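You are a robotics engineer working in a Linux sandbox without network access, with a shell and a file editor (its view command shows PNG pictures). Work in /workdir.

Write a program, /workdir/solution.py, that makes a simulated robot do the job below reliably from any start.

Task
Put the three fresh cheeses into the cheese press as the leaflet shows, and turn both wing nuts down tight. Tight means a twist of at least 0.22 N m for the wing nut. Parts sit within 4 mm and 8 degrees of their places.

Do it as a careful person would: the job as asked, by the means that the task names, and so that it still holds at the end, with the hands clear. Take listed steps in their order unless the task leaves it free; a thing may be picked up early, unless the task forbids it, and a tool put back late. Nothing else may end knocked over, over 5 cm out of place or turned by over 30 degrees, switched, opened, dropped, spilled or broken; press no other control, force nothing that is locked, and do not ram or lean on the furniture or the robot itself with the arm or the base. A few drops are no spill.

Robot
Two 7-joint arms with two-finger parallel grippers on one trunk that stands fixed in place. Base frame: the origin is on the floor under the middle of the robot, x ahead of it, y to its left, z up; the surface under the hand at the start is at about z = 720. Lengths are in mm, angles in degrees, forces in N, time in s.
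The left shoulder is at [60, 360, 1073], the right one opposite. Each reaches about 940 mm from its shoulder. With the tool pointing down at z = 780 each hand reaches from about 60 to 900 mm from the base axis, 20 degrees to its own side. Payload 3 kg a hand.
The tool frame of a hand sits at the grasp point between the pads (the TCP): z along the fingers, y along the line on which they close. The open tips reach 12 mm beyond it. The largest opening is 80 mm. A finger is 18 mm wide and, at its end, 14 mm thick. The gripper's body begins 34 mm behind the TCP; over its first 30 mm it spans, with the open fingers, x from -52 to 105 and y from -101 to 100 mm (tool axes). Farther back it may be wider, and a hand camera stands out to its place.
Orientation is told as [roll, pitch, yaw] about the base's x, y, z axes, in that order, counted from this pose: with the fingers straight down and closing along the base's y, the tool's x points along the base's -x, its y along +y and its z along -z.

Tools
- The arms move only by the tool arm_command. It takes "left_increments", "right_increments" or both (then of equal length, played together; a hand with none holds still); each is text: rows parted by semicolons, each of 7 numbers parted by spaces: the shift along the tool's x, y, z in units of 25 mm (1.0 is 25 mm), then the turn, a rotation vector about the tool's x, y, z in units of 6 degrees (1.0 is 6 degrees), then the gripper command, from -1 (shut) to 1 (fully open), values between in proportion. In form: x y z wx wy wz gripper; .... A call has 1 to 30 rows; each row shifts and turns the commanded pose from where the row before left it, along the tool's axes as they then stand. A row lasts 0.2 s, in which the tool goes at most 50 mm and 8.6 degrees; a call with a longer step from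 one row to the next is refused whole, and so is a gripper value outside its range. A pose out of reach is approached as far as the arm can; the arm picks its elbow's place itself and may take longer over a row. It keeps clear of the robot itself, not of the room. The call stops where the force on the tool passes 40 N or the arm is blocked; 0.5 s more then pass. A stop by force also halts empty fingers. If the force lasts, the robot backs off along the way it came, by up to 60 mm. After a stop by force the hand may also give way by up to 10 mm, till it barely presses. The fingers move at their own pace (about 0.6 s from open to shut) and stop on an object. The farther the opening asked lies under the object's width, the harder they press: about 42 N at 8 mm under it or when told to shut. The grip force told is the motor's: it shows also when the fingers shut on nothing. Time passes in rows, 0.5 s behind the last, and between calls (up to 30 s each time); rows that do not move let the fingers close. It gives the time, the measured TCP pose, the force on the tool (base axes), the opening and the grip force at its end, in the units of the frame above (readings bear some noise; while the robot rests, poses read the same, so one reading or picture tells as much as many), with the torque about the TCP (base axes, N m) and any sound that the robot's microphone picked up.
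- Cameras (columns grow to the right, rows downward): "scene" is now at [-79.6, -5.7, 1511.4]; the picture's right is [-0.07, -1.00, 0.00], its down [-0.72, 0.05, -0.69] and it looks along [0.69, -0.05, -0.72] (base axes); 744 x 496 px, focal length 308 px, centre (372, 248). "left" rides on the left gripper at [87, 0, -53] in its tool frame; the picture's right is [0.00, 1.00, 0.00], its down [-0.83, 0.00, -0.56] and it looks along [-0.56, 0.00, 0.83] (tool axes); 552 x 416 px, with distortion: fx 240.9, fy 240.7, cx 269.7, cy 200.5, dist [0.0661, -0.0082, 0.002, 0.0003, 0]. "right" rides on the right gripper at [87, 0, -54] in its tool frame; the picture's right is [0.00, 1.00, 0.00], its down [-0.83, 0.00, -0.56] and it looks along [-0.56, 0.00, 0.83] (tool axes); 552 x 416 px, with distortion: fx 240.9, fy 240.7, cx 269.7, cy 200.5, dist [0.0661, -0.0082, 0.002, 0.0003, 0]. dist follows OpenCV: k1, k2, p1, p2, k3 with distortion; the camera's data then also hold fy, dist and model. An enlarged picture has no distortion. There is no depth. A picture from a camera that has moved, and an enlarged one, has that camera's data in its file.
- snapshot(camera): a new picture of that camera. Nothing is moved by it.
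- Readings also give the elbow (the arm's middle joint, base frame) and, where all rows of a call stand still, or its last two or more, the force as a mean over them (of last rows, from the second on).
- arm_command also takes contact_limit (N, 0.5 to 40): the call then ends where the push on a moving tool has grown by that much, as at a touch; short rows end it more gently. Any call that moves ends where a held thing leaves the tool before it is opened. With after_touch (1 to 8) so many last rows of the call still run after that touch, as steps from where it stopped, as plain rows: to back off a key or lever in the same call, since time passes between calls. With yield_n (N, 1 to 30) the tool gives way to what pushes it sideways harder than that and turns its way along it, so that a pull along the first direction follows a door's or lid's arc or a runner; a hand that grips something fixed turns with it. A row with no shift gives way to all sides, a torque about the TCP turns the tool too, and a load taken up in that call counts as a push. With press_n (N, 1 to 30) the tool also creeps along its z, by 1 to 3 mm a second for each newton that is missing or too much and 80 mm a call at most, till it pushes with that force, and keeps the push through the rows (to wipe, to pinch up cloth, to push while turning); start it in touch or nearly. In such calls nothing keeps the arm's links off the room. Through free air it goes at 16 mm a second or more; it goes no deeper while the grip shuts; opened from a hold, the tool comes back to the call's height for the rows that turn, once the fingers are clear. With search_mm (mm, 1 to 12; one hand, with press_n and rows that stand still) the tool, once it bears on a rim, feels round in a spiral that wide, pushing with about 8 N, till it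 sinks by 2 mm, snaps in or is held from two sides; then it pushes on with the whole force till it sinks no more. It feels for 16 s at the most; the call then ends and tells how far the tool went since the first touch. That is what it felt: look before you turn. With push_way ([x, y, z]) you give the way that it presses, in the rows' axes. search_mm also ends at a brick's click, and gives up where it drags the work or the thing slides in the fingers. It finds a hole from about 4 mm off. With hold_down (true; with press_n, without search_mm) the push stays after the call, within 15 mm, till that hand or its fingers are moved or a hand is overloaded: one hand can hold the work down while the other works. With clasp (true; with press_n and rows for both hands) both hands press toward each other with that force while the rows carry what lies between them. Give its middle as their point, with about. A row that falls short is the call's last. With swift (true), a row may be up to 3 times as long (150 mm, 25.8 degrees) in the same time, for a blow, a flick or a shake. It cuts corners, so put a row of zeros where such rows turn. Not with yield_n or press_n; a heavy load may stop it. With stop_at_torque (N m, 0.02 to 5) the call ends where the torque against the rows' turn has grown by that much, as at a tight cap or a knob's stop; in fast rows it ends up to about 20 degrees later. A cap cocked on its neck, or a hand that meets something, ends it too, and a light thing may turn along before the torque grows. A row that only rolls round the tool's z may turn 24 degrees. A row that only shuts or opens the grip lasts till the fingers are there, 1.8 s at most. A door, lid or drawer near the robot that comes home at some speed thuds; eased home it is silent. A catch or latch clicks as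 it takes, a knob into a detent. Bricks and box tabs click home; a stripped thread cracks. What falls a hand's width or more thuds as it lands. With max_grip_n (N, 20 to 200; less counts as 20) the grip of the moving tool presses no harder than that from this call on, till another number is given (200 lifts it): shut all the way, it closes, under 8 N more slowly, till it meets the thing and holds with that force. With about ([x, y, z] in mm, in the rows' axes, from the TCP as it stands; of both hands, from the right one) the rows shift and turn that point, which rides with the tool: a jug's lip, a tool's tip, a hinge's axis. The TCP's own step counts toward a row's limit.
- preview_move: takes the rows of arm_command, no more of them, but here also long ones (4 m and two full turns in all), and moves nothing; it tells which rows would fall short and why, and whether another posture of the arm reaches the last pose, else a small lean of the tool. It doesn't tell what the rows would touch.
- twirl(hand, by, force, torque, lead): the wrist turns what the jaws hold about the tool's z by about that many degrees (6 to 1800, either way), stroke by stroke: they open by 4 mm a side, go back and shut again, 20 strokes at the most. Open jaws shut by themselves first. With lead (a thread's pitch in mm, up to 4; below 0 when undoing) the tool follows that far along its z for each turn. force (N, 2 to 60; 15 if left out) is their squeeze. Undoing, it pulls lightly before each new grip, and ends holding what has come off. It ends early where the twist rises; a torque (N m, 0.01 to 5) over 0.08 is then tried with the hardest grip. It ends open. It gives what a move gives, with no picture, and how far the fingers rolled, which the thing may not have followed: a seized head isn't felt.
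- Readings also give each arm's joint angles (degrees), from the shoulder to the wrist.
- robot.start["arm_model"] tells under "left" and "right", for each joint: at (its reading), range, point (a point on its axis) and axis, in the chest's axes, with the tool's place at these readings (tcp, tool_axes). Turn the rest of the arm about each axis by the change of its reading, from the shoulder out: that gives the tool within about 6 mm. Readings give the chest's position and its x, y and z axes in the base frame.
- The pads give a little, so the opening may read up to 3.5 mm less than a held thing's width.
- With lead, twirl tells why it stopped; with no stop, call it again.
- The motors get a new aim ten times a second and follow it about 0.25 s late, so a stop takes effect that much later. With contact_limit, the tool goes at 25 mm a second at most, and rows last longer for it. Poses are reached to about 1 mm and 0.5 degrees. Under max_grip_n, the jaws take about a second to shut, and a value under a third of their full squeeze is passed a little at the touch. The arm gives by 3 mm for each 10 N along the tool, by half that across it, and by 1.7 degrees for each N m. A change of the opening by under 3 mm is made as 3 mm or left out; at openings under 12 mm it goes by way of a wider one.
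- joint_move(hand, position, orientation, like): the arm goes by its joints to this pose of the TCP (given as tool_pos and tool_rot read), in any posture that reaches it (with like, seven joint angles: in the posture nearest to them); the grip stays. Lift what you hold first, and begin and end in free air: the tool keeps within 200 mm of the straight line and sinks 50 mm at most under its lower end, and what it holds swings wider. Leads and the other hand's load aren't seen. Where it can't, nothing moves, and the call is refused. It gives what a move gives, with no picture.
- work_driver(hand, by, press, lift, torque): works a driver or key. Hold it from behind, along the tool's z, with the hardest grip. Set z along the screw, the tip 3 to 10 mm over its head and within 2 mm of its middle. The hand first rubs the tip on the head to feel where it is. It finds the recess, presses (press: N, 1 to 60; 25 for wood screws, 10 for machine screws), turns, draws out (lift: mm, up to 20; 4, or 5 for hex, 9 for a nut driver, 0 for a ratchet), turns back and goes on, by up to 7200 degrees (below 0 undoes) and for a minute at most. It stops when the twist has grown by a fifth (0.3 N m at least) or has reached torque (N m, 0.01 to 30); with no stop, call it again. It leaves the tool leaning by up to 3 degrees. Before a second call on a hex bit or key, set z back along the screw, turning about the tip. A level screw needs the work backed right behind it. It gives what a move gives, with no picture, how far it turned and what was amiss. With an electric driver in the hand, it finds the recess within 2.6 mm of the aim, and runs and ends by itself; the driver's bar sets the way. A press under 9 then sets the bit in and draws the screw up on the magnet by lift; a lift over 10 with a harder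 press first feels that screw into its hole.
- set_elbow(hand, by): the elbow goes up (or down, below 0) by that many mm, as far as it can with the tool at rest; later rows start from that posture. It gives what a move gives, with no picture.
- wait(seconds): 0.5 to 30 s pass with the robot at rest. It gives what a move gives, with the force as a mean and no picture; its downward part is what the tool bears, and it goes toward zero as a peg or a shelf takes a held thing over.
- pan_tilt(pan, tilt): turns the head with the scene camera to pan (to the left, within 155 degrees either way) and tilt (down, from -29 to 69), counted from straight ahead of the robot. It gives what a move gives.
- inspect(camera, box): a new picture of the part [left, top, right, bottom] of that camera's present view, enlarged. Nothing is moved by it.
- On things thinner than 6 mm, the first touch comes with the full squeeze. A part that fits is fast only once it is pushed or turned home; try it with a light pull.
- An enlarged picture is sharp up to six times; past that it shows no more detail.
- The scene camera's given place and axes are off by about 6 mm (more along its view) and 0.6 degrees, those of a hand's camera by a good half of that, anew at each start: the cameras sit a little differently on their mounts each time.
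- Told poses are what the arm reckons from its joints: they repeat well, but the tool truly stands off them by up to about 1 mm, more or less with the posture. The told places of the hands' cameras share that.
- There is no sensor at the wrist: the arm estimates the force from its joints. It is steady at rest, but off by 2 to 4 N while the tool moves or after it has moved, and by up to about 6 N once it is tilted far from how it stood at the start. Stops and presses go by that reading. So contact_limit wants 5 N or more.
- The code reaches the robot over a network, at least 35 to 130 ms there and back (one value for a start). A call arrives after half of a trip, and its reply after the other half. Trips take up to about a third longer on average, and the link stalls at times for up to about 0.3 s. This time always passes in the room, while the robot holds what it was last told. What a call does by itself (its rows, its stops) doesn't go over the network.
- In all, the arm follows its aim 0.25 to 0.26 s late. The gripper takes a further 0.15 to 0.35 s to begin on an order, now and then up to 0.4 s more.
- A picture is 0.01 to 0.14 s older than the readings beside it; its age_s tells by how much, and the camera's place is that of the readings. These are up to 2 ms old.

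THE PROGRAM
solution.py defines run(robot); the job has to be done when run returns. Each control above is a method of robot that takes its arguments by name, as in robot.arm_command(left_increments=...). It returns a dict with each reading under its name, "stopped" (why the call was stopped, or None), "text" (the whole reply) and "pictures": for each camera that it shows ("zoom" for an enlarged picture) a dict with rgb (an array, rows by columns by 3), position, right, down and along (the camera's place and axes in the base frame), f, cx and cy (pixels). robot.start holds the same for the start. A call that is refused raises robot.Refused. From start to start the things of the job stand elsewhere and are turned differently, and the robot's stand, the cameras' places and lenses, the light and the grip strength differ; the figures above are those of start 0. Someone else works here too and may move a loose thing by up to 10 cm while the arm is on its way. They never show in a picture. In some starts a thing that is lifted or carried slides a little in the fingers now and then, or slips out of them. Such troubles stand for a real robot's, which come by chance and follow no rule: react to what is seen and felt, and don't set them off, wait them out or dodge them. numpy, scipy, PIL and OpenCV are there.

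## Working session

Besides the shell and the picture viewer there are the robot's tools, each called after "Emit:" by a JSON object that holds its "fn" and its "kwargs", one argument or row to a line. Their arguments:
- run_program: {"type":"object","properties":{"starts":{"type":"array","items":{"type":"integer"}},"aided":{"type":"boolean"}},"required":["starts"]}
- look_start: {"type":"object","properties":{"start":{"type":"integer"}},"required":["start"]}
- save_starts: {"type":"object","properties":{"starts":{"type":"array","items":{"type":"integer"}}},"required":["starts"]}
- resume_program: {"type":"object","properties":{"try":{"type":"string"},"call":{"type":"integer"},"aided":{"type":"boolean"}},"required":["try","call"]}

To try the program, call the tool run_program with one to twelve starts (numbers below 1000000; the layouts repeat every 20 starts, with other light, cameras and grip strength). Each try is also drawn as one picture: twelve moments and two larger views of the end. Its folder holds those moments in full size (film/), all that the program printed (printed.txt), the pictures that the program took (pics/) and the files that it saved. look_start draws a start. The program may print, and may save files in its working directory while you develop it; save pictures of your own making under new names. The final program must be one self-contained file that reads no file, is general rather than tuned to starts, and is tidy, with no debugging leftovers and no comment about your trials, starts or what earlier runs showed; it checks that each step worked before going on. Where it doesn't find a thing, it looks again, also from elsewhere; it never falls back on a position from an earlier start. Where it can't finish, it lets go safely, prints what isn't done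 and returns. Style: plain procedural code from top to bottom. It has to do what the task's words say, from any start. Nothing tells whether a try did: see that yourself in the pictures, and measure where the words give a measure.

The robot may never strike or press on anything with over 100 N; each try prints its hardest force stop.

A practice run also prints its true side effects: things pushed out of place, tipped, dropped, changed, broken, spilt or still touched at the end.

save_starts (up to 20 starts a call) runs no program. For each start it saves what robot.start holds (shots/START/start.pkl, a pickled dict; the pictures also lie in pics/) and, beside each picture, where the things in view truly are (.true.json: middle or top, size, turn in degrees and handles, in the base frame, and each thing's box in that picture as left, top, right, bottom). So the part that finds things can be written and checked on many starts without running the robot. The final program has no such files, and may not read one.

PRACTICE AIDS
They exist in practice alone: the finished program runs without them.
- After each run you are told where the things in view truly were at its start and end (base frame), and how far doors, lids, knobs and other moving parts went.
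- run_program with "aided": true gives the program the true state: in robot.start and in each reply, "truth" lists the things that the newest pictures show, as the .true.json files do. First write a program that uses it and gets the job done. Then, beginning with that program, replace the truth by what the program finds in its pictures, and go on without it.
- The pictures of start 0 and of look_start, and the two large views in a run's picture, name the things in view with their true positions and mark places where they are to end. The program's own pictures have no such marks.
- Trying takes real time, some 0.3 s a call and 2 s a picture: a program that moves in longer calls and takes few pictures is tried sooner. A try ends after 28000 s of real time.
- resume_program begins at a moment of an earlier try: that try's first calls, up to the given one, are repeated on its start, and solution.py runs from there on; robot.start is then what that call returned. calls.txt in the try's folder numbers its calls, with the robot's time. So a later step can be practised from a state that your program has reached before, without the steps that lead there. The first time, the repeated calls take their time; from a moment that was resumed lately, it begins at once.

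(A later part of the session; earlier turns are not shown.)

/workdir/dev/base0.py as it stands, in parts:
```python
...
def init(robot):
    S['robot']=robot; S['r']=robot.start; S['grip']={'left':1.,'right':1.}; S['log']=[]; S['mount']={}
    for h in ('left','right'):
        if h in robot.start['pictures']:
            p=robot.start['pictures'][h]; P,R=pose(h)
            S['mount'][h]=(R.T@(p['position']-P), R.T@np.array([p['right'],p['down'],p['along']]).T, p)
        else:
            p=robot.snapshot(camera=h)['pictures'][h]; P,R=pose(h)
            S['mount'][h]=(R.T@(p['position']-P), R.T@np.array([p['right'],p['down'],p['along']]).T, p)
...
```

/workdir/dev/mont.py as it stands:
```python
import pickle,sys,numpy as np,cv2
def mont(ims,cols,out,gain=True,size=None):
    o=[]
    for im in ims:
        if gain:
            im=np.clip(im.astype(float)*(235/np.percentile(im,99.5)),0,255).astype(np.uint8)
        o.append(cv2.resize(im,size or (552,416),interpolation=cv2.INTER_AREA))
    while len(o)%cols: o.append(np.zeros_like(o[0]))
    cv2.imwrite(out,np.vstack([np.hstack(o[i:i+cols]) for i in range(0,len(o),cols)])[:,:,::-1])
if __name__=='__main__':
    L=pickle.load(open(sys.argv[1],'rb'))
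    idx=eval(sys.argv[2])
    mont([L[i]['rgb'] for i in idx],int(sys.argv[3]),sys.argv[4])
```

View /workdir/a.png

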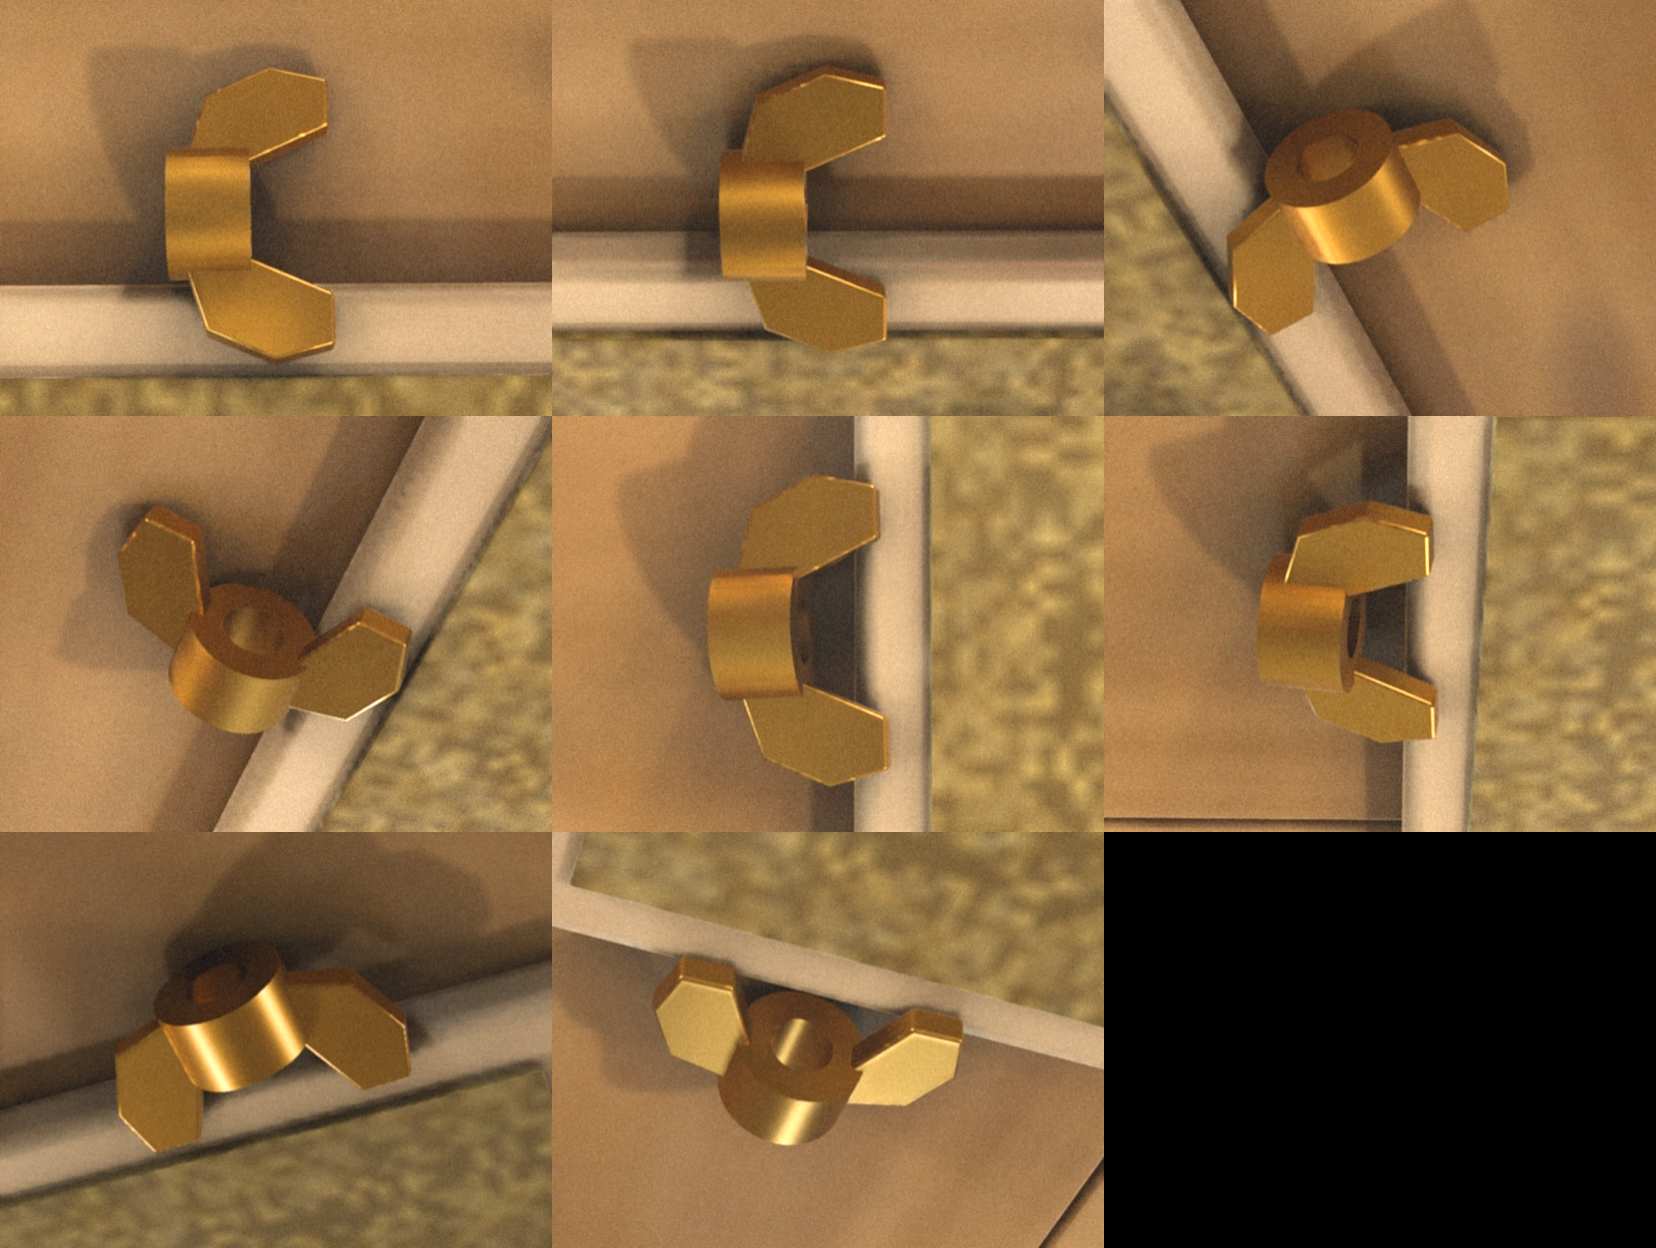

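View /workdir/b.png

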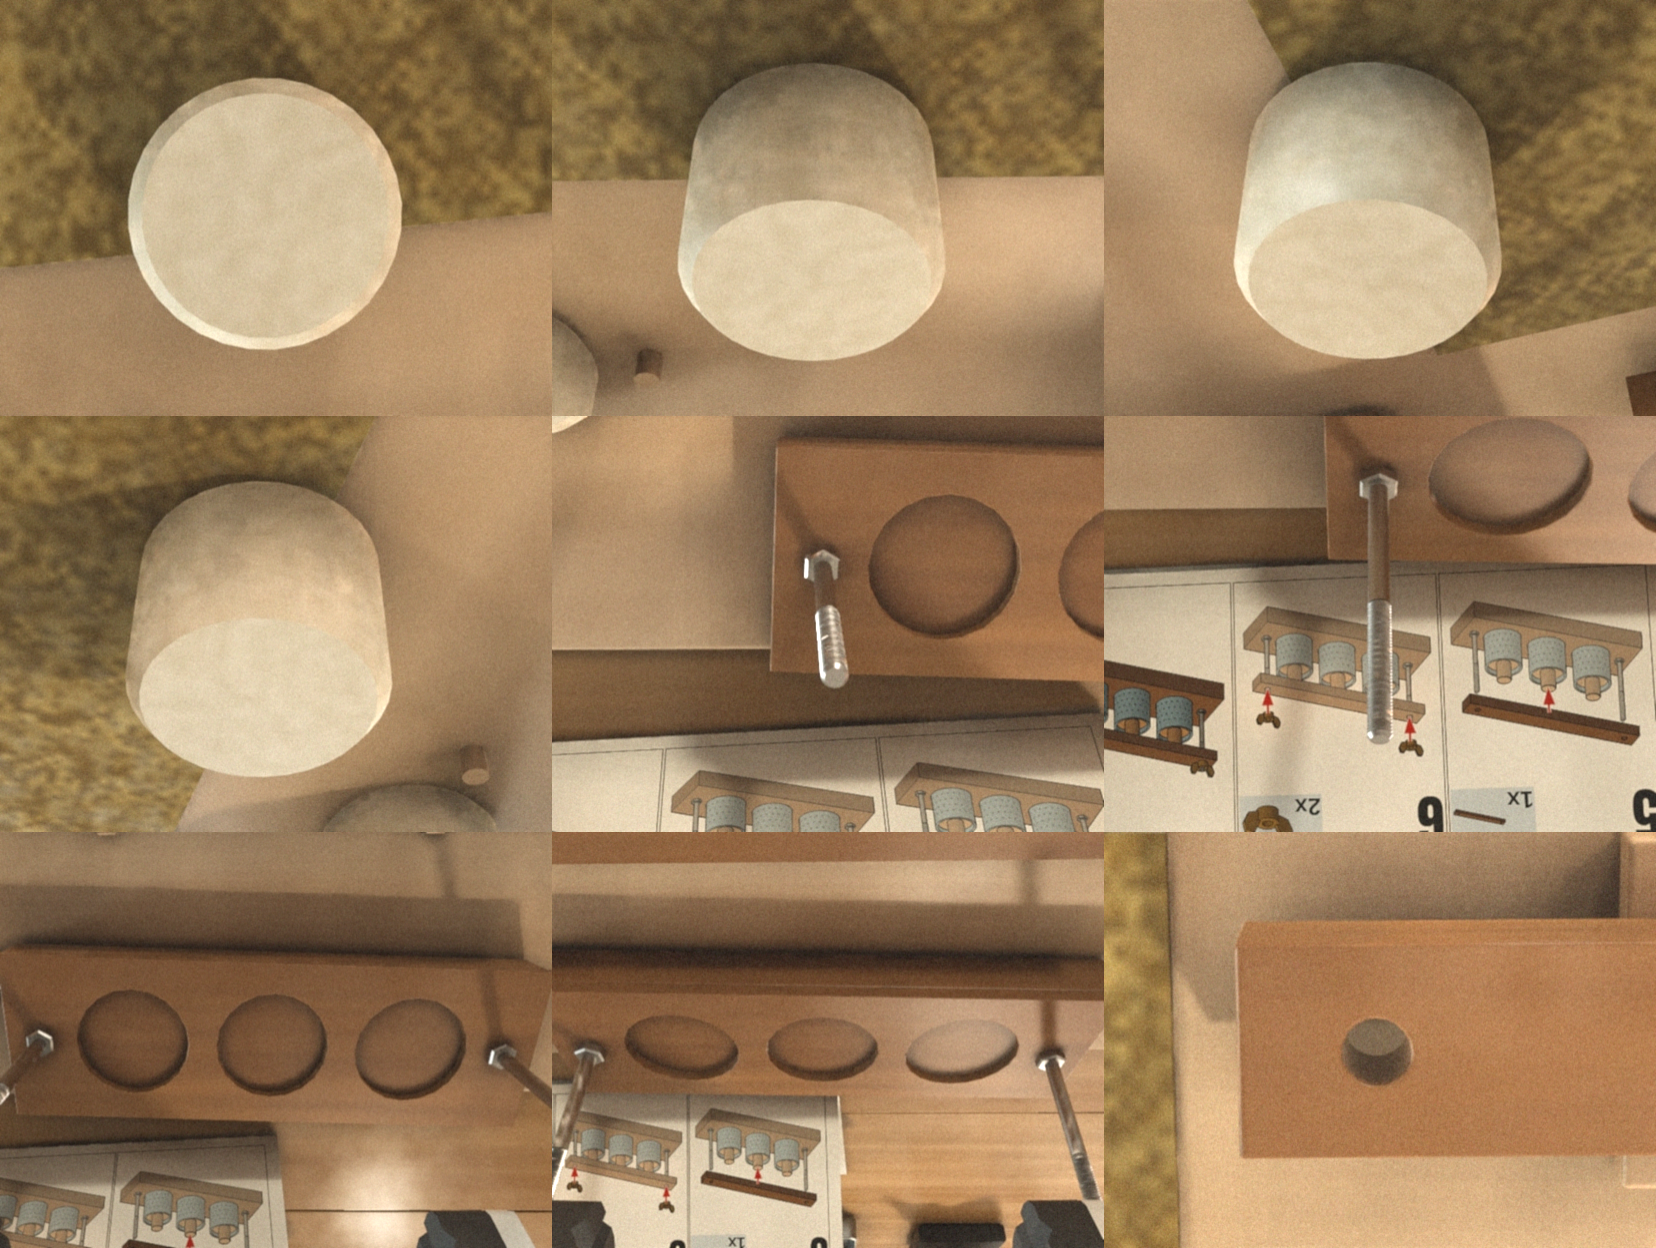

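View /workdir/c.png

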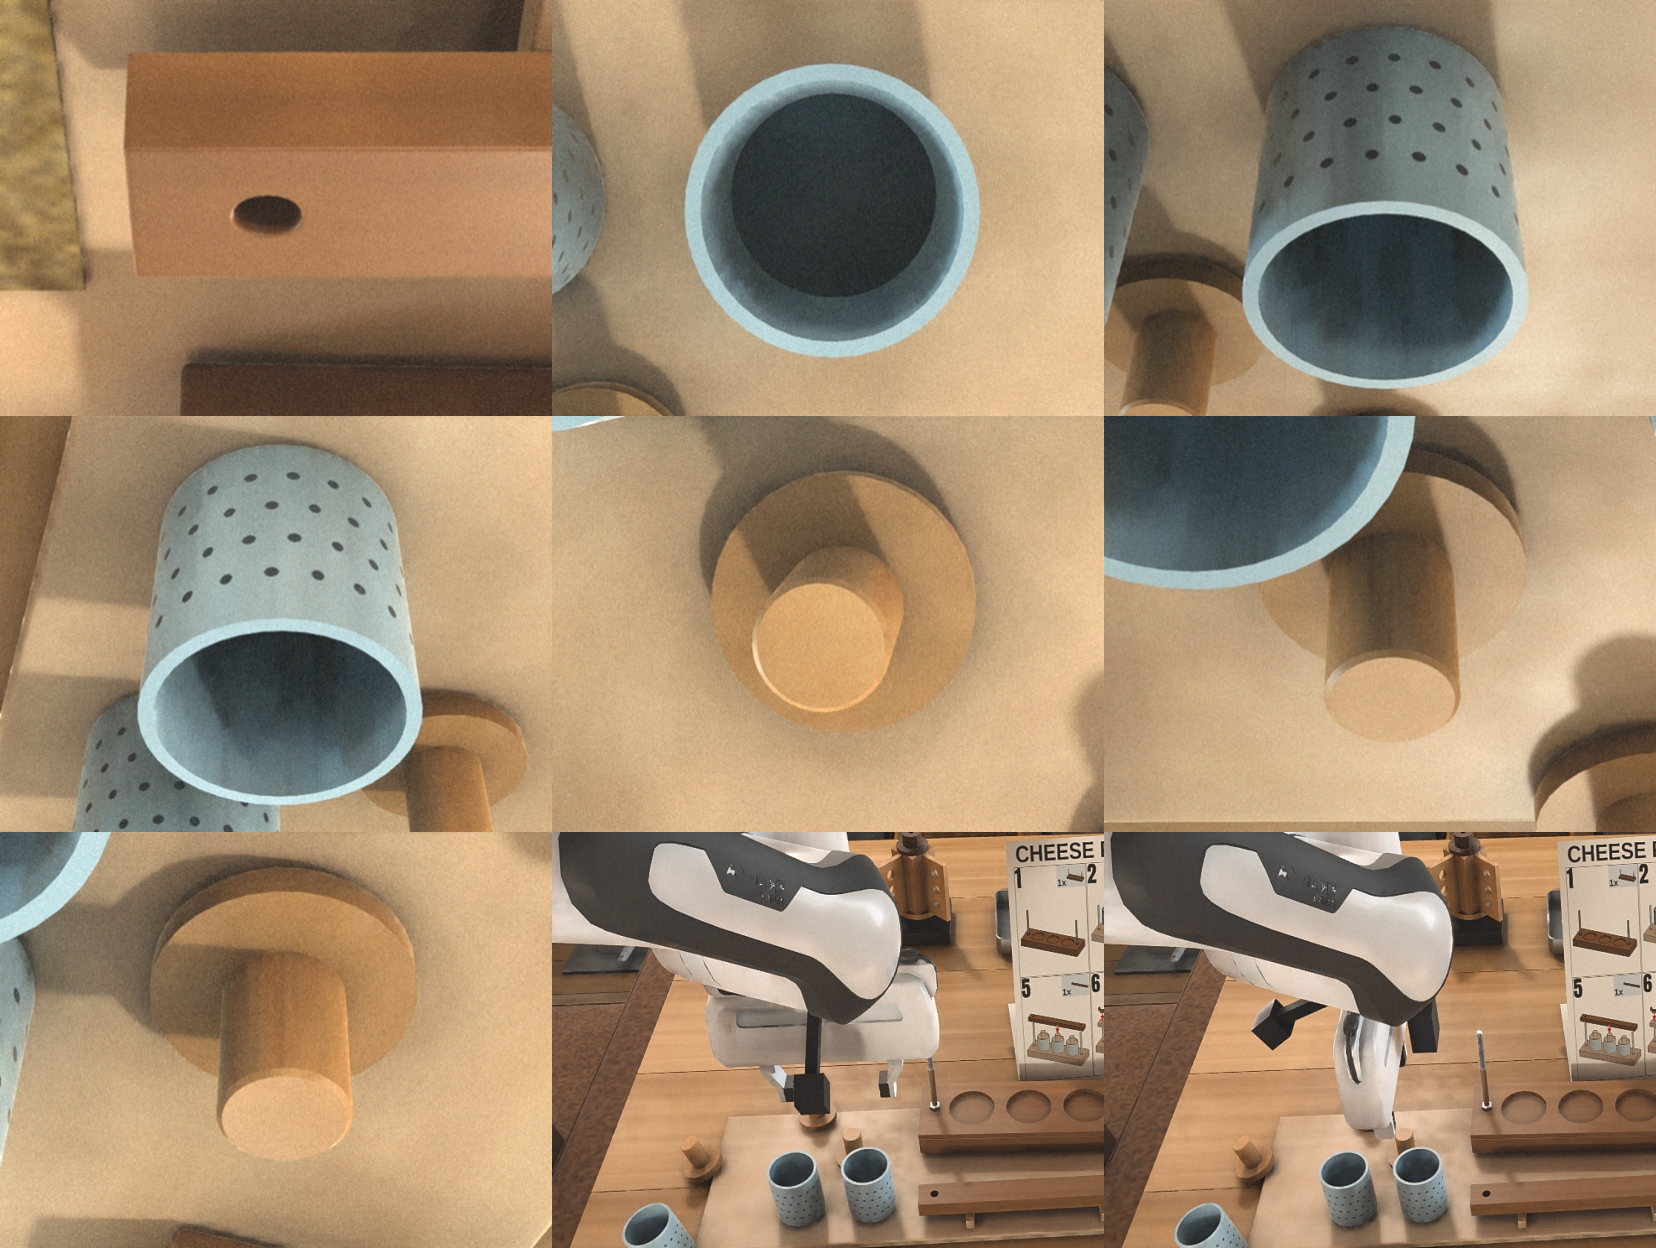

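```bash
cd /workdir; cat > dev/fit0.py <<'EOF'
import numpy as np, cv2, pickle
from scipy.spatial.transform import Rotation as Rot
from scipy.optimize import least_squares
from scipy.ndimage import map_coordinates
def unit(v): return v/np.linalg.norm(v,axis=-1,keepdims=True)
def view(p):
    im=np.sqrt(p['rgb'].astype(np.float32)+2); im*=10/np.median(im)
    im=cv2.GaussianBlur(im,(0,0),1.2)
    v=dict(p); v['C']=np.array(p['position'],float); u,_,w=np.linalg.svd(np.array([p['right'],p['down'],p['along']]).T); v['R']=u@w
    v['gx']=cv2.Sobel(im,cv2.CV_32F,1,0,scale=1/8); v['gy']=cv2.Sobel(im,cv2.CV_32F,0,1,scale=1/8)
    return v
def proj(v,X):
    q=(X-v['C'])@v['R']; return q[...,:2]/q[...,2:]*v['f']+[v['cx'],v['cy']]
def ring(r,z,n=48,c=(0,0)):
    a=np.arange(n)*2*np.pi/n
    return np.c_[c[0]+r*np.cos(a),c[1]+r*np.sin(a),np.full(n,z)],np.c_[-np.sin(a),np.cos(a),0*a]
def seg(p,q,n=8):
    p,q=np.array(p,float),np.array(q,float); s=(np.arange(n)[:,None]+.8)/(n+.6)
    return p+s*(q-p),np.tile(unit(q-p),(n,1))
def flank(eye,r,z0,z1,n=10,c=(0,0)):
    d=eye[:2]-c; D=np.linalg.norm(d); a0=np.arctan2(d[1],d[0]); da=np.arccos(min(1,r/D)); o=[]
    for a in (a0+da,a0-da):
        x,y=c[0]+r*np.cos(a),c[1]+r*np.sin(a); o.append(seg([x,y,z0],[x,y,z1],n))
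    return o
def cat(o): return np.vstack([a for a,b in o]),np.vstack([b for a,b in o])
def visible(P,eye,solid):
    s=np.r_[.4,.8,np.arange(1.5,70,1.5)]
    Q=P[:,None]+unit(eye-P)[:,None]*s[:,None]
    return ~solid(Q).any(1)
def search(v,uv,n,L):
    s=np.arange(-L,L+1.); q=(uv[:,None]+n[:,None]*s[:,None]).astype(np.float32)
    gx=cv2.remap(v['gx'],q[...,0],q[...,1],cv2.INTER_LINEAR); gy=cv2.remap(v['gy'],q[...,0],q[...,1],cv2.INTER_LINEAR)
    gn=((gx*n[:,None,None,0]+gy*n[:,None,None,1])**2).sum(-1); gt=((gx*n[:,None,None,1]-gy*n[:,None,None,0])**2).sum(-1)
    e=np.sqrt(np.maximum(gn-2*gt,0))
    pk=(e[:,1:-1]>=e[:,:-2])&(e[:,1:-1]>e[:,2:])
    sc=pk*np.sqrt(e[:,1:-1])*np.exp(-(s[1:-1]/L)**2*1.5)
    i=sc.argmax(1)+1; r=np.arange(len(i)); a,b,c=e[r,i-1],e[r,i],e[r,i+1]
    off=s[i]+np.clip(.5*(a-c)/np.minimum(a-2*b+c,-1e-6),-.5,.5)
    return off,np.where(sc.max(1)>0,b/(b+.1),0)*(b>0.05)
def fix(v,he):
    P,R=v['tool']; w=dict(v); w['C']=v['C']+R@he[:3]; w['R']=R@Rot.from_rotvec(he[3:]/100).as_matrix()@R.T@v['R']; return w
def joint(items,x0,prior,Ls=(14,10,7,5,4,3,3),verbose=False):
    """items(x) -> list of (view, T(pos,R), edgefn(eye), solid)"""
    x=np.array(x0,float); x0=x.copy()
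    def pts(x):
        o=[]
        for v,(p,R),ed,so in items(x):
            eye=R.T@(v['C']-p); P,T=ed(eye); o.append((v,P,T,eye,so,p,R))
        return o
    for L in Ls:
        M=[]
        for v,P,T,eye,so,p,R in pts(x):
            uv=proj(v,P@R.T+p); t=unit(proj(v,(P+.1*T)@R.T+p)-uv); n=np.c_[-t[:,1],t[:,0]]
            H,W=v['rgb'].shape[:2]
            ok=visible(P,eye,so)&(uv>3).all(1)&(uv<[W-3,H-3]).all(1)
            off,w=search(v,uv,n,L); M.append((uv+n*off[:,None],n,w*ok))
        def res(x):
            return np.concatenate([((proj(v,P@R.T+p)-m[0])*m[1]).sum(1)*m[2] for (v,P,T,eye,so,p,R),m in zip(pts(x),M)]+[(x-x0)/prior])
        r=least_squares(res,x,loss='cauchy',f_scale=L/5,max_nfev=8); x=r.x
        if verbose: print(L,np.median(np.abs(r.fun[r.fun!=0])))
    ims=[]
    for (v,P,T,eye,so,p,R),m in zip(pts(x),M):
        im=np.clip(v['rgb']*(235/np.percentile(v['rgb'],99.5)),0,255).astype(np.uint8).copy()
        for q,ok in zip(proj(v,P@R.T+p),visible(P,eye,so)):
            if ok: cv2.circle(im,tuple(int(z) for z in np.round(q*16)),20,(255,0,255),-1,cv2.LINE_AA,4)
        ims.append(im)
    return x,ims,np.median(np.abs(r.fun[r.fun!=0]))
def T(x,R=np.eye(3)): return x[:3],Rot.from_rotvec(x[3:6]/30).as_matrix()@R
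def rz(Q): return np.hypot(Q[...,0],Q[...,1]),Q[...,2]
EOF
cat > dev/g1.py <<'EOF'
from fit0 import *
from mont import mont
np.set_printoptions(precision=2,suppress=True,linewidth=200)
L=[view(p) for p in pickle.load(open('../runs/003_start0/log.pkl','rb'))]
def cheese(g):
    r,r1,h,c,r0,c0=g
    ed=lambda eye:cat([ring(r1,h),ring(r,h-c),ring(r,c0),ring(r0,0)]+flank(eye,r,c0,h-c))
    def so(Q):
        a,z=rz(Q); return (z>.1)&(z<h-.1)&(a<np.interp(z,[0,c0,h-c,h],[r0,r,r,r1])-.1)
    return ed,so
def nut(g):
    r,h,rh,t=g[:4]; W=np.reshape(g[4:],(-1,2))
    def ed(eye):
        o=[ring(r,0,36),ring(r,h,36),ring(rh,0,20),ring(rh,h,20)]+flank(eye,r,0,h,6)
        for s in (1,-1):
            for y in (t,-t):
                for a,b in zip(W[:-1],W[1:]): o.append(seg([s*a[0],y,a[1]],[s*b[0],y,b[1]],5))
        return cat(o)
    def so(Q):
        a,z=rz(Q); x=np.abs(Q[...,0]); w=np.abs(Q[...,1])<t-.1
        for p,q in zip(W,np.roll(W,-1,0)):
            d=unit(q-p); w&=(d[0]*(z-p[1])-d[1]*(x-p[0]))>.1
        return w|((a<r-.1)&(a>rh+.1)&(z>.1)&(z<h-.1))
    return ed,so
if __name__=='__main__':
    def items(x):
        return [(fix(L[i],x[:6]),T(x[6:12]),*cheese(x[12:])) for i in (8,9,10,11)]
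    x,ims,e=joint(items,[0]*6+[718,-280,732,0,0,0]+[25.5,22,40,4,22,4],np.r_[[3]*3,[.6]*3,[3]*3,[1]*3,[3]*6],Ls=(25,20,14,10,7,5,4,3,3))
    print(x,e); he=x[:6]
    # nut A: wings along x (far wing raised), axis +y
    RA=Rot.from_rotvec([0,-np.radians(22),0]).as_matrix()@np.array([[1,0,0],[0,0,1],[0,-1,0.]])
    RB=Rot.from_rotvec([np.radians(10),0,0]).as_matrix()@np.array([[1,0,0],[0,0,1],[0,-1,0.]])
    g=[9,12,4,2, 8.5,3.4, 17,5.5, 21,15, 19.5,22, 13,22, 7.5,12]
    def items(x):
        return [(fix(L[i],x[:6]),T(x[6:12],RA),*nut(x[18:])) for i in (0,1,2,3)]+[(fix(L[i],x[:6]),T(x[12:18],RB),*nut(x[18:])) for i in (4,5,6,7)]
    x,im2,e=joint(items,list(he)+[615,-345,729,0,0,0,674,-488,729,0,0,0]+g,np.r_[[.5]*3,[.2]*3,[3]*12,[.5]*16],Ls=(20,14,10,10,7,5,4,3,3))
    print(x,e)
    mont(ims+im2,4,'../a.png',False)
EOF
cd dev; time python3 g1.py
```

```text
[  10.21    2.95   -0.84    0.21   -4.16   -0.02  717.31 -280.65  735.1     0.06    0.38   -0.     26.11   24.09   39.29    4.14   23.57    3.43] 0.3960448083696496
[ -27.39    2.88   39.55    0.18    0.72    0.24  615.11 -342.84  729.01   -0.42    1.55    0.42  674.45 -485.86  729.19   -0.15   -0.26    1.44    6.94    8.53    3.39    1.31    8.53    2.58
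   12.93    3.91   16.     10.75   14.42   16.99    9.47   16.94    7.17   12.08] 0.5267062792398627
real	0m13.269s
user	0m19.594s
sys	0m0.449s
```

View /workdir/a.png

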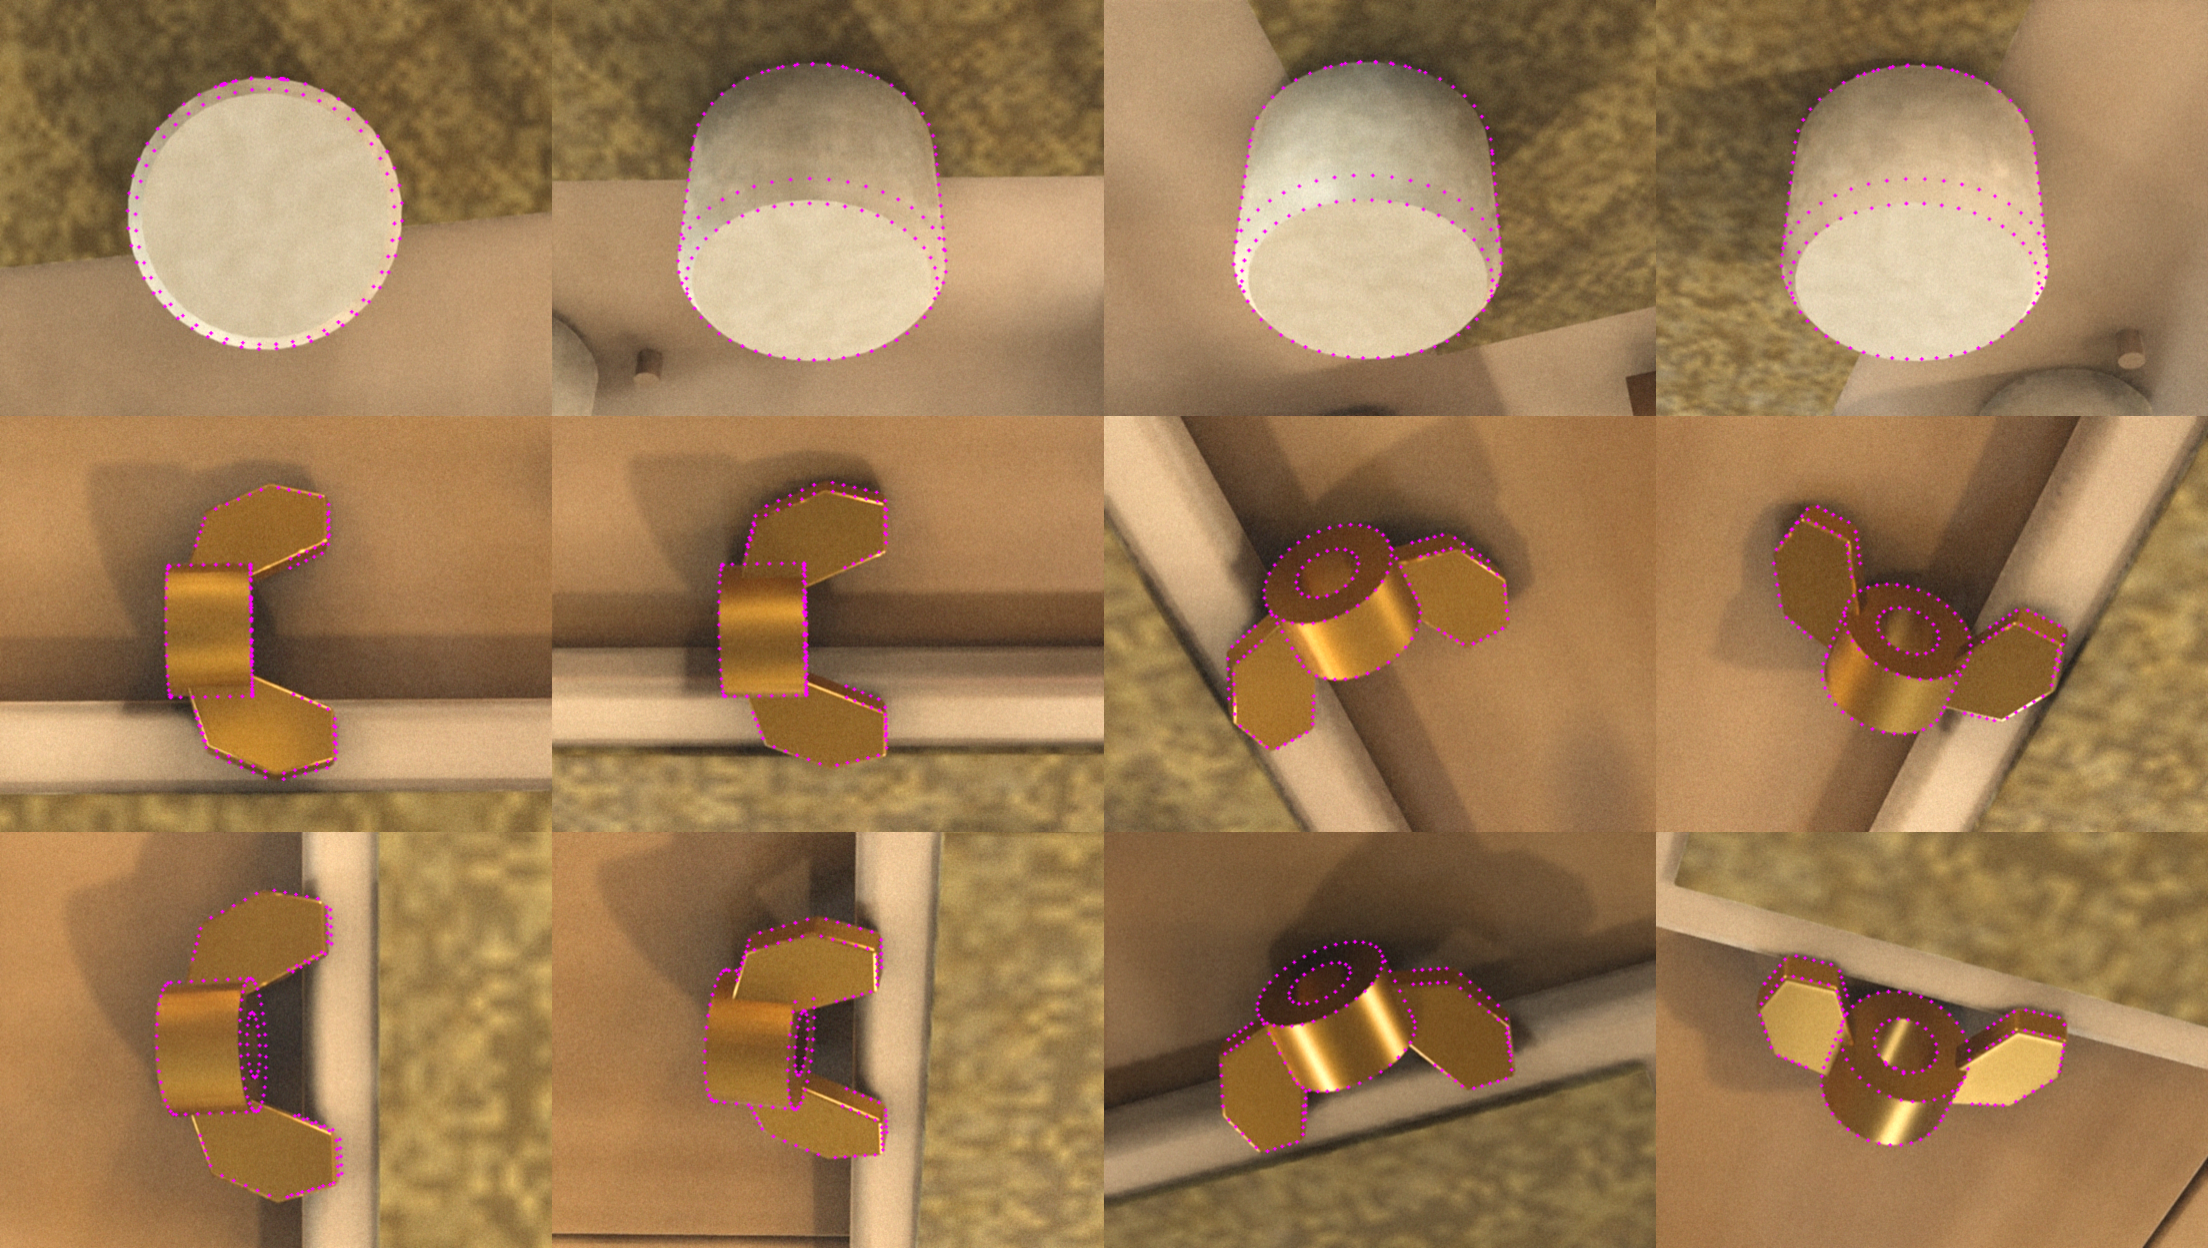

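```bash
cd /workdir/dev; python3 - <<'EOF'
s=open('fit0.py').read()
s=s.replace("""        r=least_squares(res,x,loss='cauchy',f_scale=L/5,max_nfev=8); x=r.x
        if verbose: print(L,np.median(np.abs(r.fun[r.fun!=0])))""","""        f=res(x); J=np.array([(res(x+d*1e-3)-f)/1e-3 for d in np.eye(len(x))]).T
        dx=np.zeros(len(x))
        for it in range(8):
            e=f+J@dx; w=1/(1+(e/(L/5))**2); w[-len(x):]=1
            dx=-np.linalg.solve(J.T@(J*w[:,None]),J.T@(w*f))
        x=x+dx; fun=res(x)""").replace("np.abs(r.fun[r.fun!=0])","np.abs(fun[fun!=0])")
open('fit0.py','w').write(s)
EOF
cat > g2.py <<'EOF'
from g1 import *
def run(idx,poses,model,g,gp,Ls=(20,20,14,10,10,7,5,4,3,3,3),pp=(2,2,2,2,2,2)):
    n=len(idx)
    def items(x): return [(L[i],T(x[6*k:6*k+6],poses[k][1]),*model(x[6*n:])) for k,i in enumerate(idx)]
    x,ims,e=joint(items,np.r_[np.concatenate([list(p[0])+[0]*3 for p in poses]),g],np.r_[list(pp)*n,gp],Ls=Ls)
    print(model.__name__,'err',e); print(x[:6*n].reshape(-1,6)); print(x[6*n:]); return ims
def mould(g):
    r,ri,h,b=g
    ed=lambda eye:cat([ring(r,h),ring(ri,h),ring(ri,b),ring(r,0)]+flank(eye,r,0,h))
    def so(Q):
        a,z=rz(Q); return (z>.1)&(z<h-.1)&(a<r-.1)&((a>ri+.1)|(z<b-.1))
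    return ed,so
def fol(g):
    r,t,rs,h,rt,c=g
    ed=lambda eye:cat([ring(r,0),ring(r,t),ring(rs,t,24),ring(rs,h-c,24),ring(rt,h,24)]+flank(eye,rs,t,h-c)+flank(eye,r,0,t,3))
    def so(Q):
        a,z=rz(Q); return (z>.1)&(((z<t-.1)&(a<r-.1))|((z<h-.1)&(a<np.interp(z,[h-c,h],[rs,rt])-.1)))
    return ed,so
def box(a,b,z0,z1,n=(30,10,3)):
    o=[]
    for s in (1,-1):
        for z in (z0,z1): o+=[seg([s*a,-b,z],[s*a,b,z],n[0]),seg([-a,s*b,z],[a,s*b,z],n[1])]
        for t in (1,-1): o.append(seg([s*a,t*b,z0],[s*a,t*b,z1],n[2]))
    return o
def bed(g):
    a,b,h,r,sp,d,ry,rr,top,zt=g
    def ed(eye):
        o=box(a,b,0,h)
        for y in (-sp,0,sp): o+=[ring(r,h,40,(0,y)),ring(r,h-d,40,(0,y))]
        for y in (-ry,ry): o+=flank(eye,rr,zt,top-3,14,(0,y))+[ring(rr-1,top,12,(0,y))]
        return cat(o)
    def so(Q):
        x,y,z=np.moveaxis(Q,-1,0); y=np.abs(y)
        return ((np.abs(x)<a-.1)&(y<b-.1)&(z<h-.1)&((z<h-d-.1)|(np.hypot(x,np.minimum(y,np.abs(y-sp)))>r+.1)))|((np.hypot(x,y-ry)<rr-.2)&(z<top-.5))
    return ed,so
def beam(g):
    a,b,h,ry,r=g
    ed=lambda eye:cat(box(a,b,0,h,(100,10,6))+[ring(r,z,24,(0,y)) for z in (0,h) for y in (ry,-ry)])
    def so(Q):
        x,y,z=np.moveaxis(Q,-1,0); y=np.abs(y)
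        return (np.abs(x)<a-.1)&(y<b-.1)&(z<h-.1)&(z>.1)&(np.hypot(x,y-ry)>r+.1)
    return ed,so
if __name__=='__main__':
    I=np.eye(3)
    ims=run([8,9,10,11],[([718,-280,732],I)]*4,cheese,[25.5,22.5,40,5,22.5,5],[.001,3,.01,3,3,3])
    RA=Rot.from_rotvec([0,-np.radians(20),0]).as_matrix()@np.array([[1,0,0],[0,0,1],[0,-1,0.]])
    RB=Rot.from_rotvec([np.radians(10),0,0]).as_matrix()@np.array([[1,0,0],[0,0,1],[0,-1,0.]])
    ims+=run(range(8),[([615,-345,729],RA)]*4+[([674,-488,729],RB)]*4,nut,[9,11,4.3,1.8, 8.5,3., 17,5, 21,14, 19,22, 12.5,22, 7,11],[.001]+[.5]*15)
    mont(ims,4,'../a.png',False)
    ims=run([18,19,20],[([678,255,730],I)]*3,mould,[30,27,62,3],[.001,1,.01,3])
    ims+=run([21,22,23],[([753,192,730],I)]*3,fol,[26,8,12,42,11,1],[.001,2,2,.01,2,1])
    Rb=Rot.from_euler('z',-2,degrees=True).as_matrix()
    ims+=run([12,13,14,15],[([801,-42,730],Rb)]*4,bed,[48,148,28,31,76,5,127,4,144,100],[.001,.001,3,2,3,2,3,1,1,.01],Ls=(10,10,10,7,7,5,4,3,3,3),pp=[2,2,.3,.3,.3,1])
    ims+=run([16,17],[([663,-45,742],I)]*2,beam,[16,148,18,127,5],[.001,.001,.01,4,2],Ls=(30,30,20,14,10,7,5,4,3,3))
    mont(ims,4,'../b.png',False)
EOF
time python3 g2.py
```

```text
cheese err 0.18249420349417456
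[[ 717.5  -286.82  736.92   -3.27   -0.23   -0.02]
 [ 718.65 -283.35  732.2     0.     -0.21    0.  ]
 [ 720.47 -280.35  732.17    0.14   -0.04   -0.  ]
 [ 715.55 -282.33  732.77   -0.22   -0.     -0.  ]]
[25.5  22.4  40.    8.47 22.63  4.1 ]
nut err 0.4742164318573382
[[ 615.43 -346.2   726.29   -4.24    0.93   -0.41]
 [ 614.95 -345.91  729.63   -0.79    0.06   -1.2 ]
 [ 614.88 -347.47  731.25   -1.7    -2.98   -4.11]
 [ 611.92 -343.72  732.6    -0.53    1.69   -0.39]
 [ 675.34 -487.03  730.51    7.16   -0.96    1.34]
 [ 670.86 -487.94  731.66    3.1     1.29    0.25]
 [ 675.04 -489.19  730.3     0.09   -1.74   -0.92]
 [ 672.28 -491.75  727.96   -0.48    0.47    0.92]]
[ 9.   11.49  5.79  1.44  8.64  2.48 17.99  4.96 20.92 13.04 18.83 23.34 13.23 23.42  8.21 10.53]
mould err 0.20828312248064138
[[674.68 256.18 732.1    0.32   0.39  -0.  ]
 [673.46 256.19 732.82   0.03  -0.15  -0.  ]
 [677.68 258.35 733.29  -0.14  -0.08  -0.  ]]
[30.   26.65 62.    7.61]
fol err 0.24708226851896678
[[751.76 193.91 735.13  -0.03  -0.19   0.  ]
 [748.95 194.1  732.15  -0.04  -0.1   -0.  ]
 [753.31 195.51 733.39  -0.17  -0.09  -0.  ]]
[26.    9.75 12.06 42.   10.99  0.93]
bed err 0.3457370884522974
[[802.37 -46.73 729.87  -0.7   -0.05  -0.04]
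 [801.48 -45.6  729.89  -0.19  -0.15  -0.16]
 [802.86 -46.   729.69  -0.07  -0.24   0.12]
 [801.52 -44.88 730.41  -0.05  -0.09   0.11]]
[ 48.   148.    32.17  30.91  78.     8.12 127.42   3.29 142.44 100.  ]
beam err 0.2796326666181599
[[663.01 -48.57 750.32  -2.23  -5.73   0.01]
 [667.06 -48.53 741.1    0.78  -0.98   1.08]]
[ 16.   148.    18.   126.8    4.33]
real	0m6.649s
user	0m8.373s
sys	0m0.320s
```

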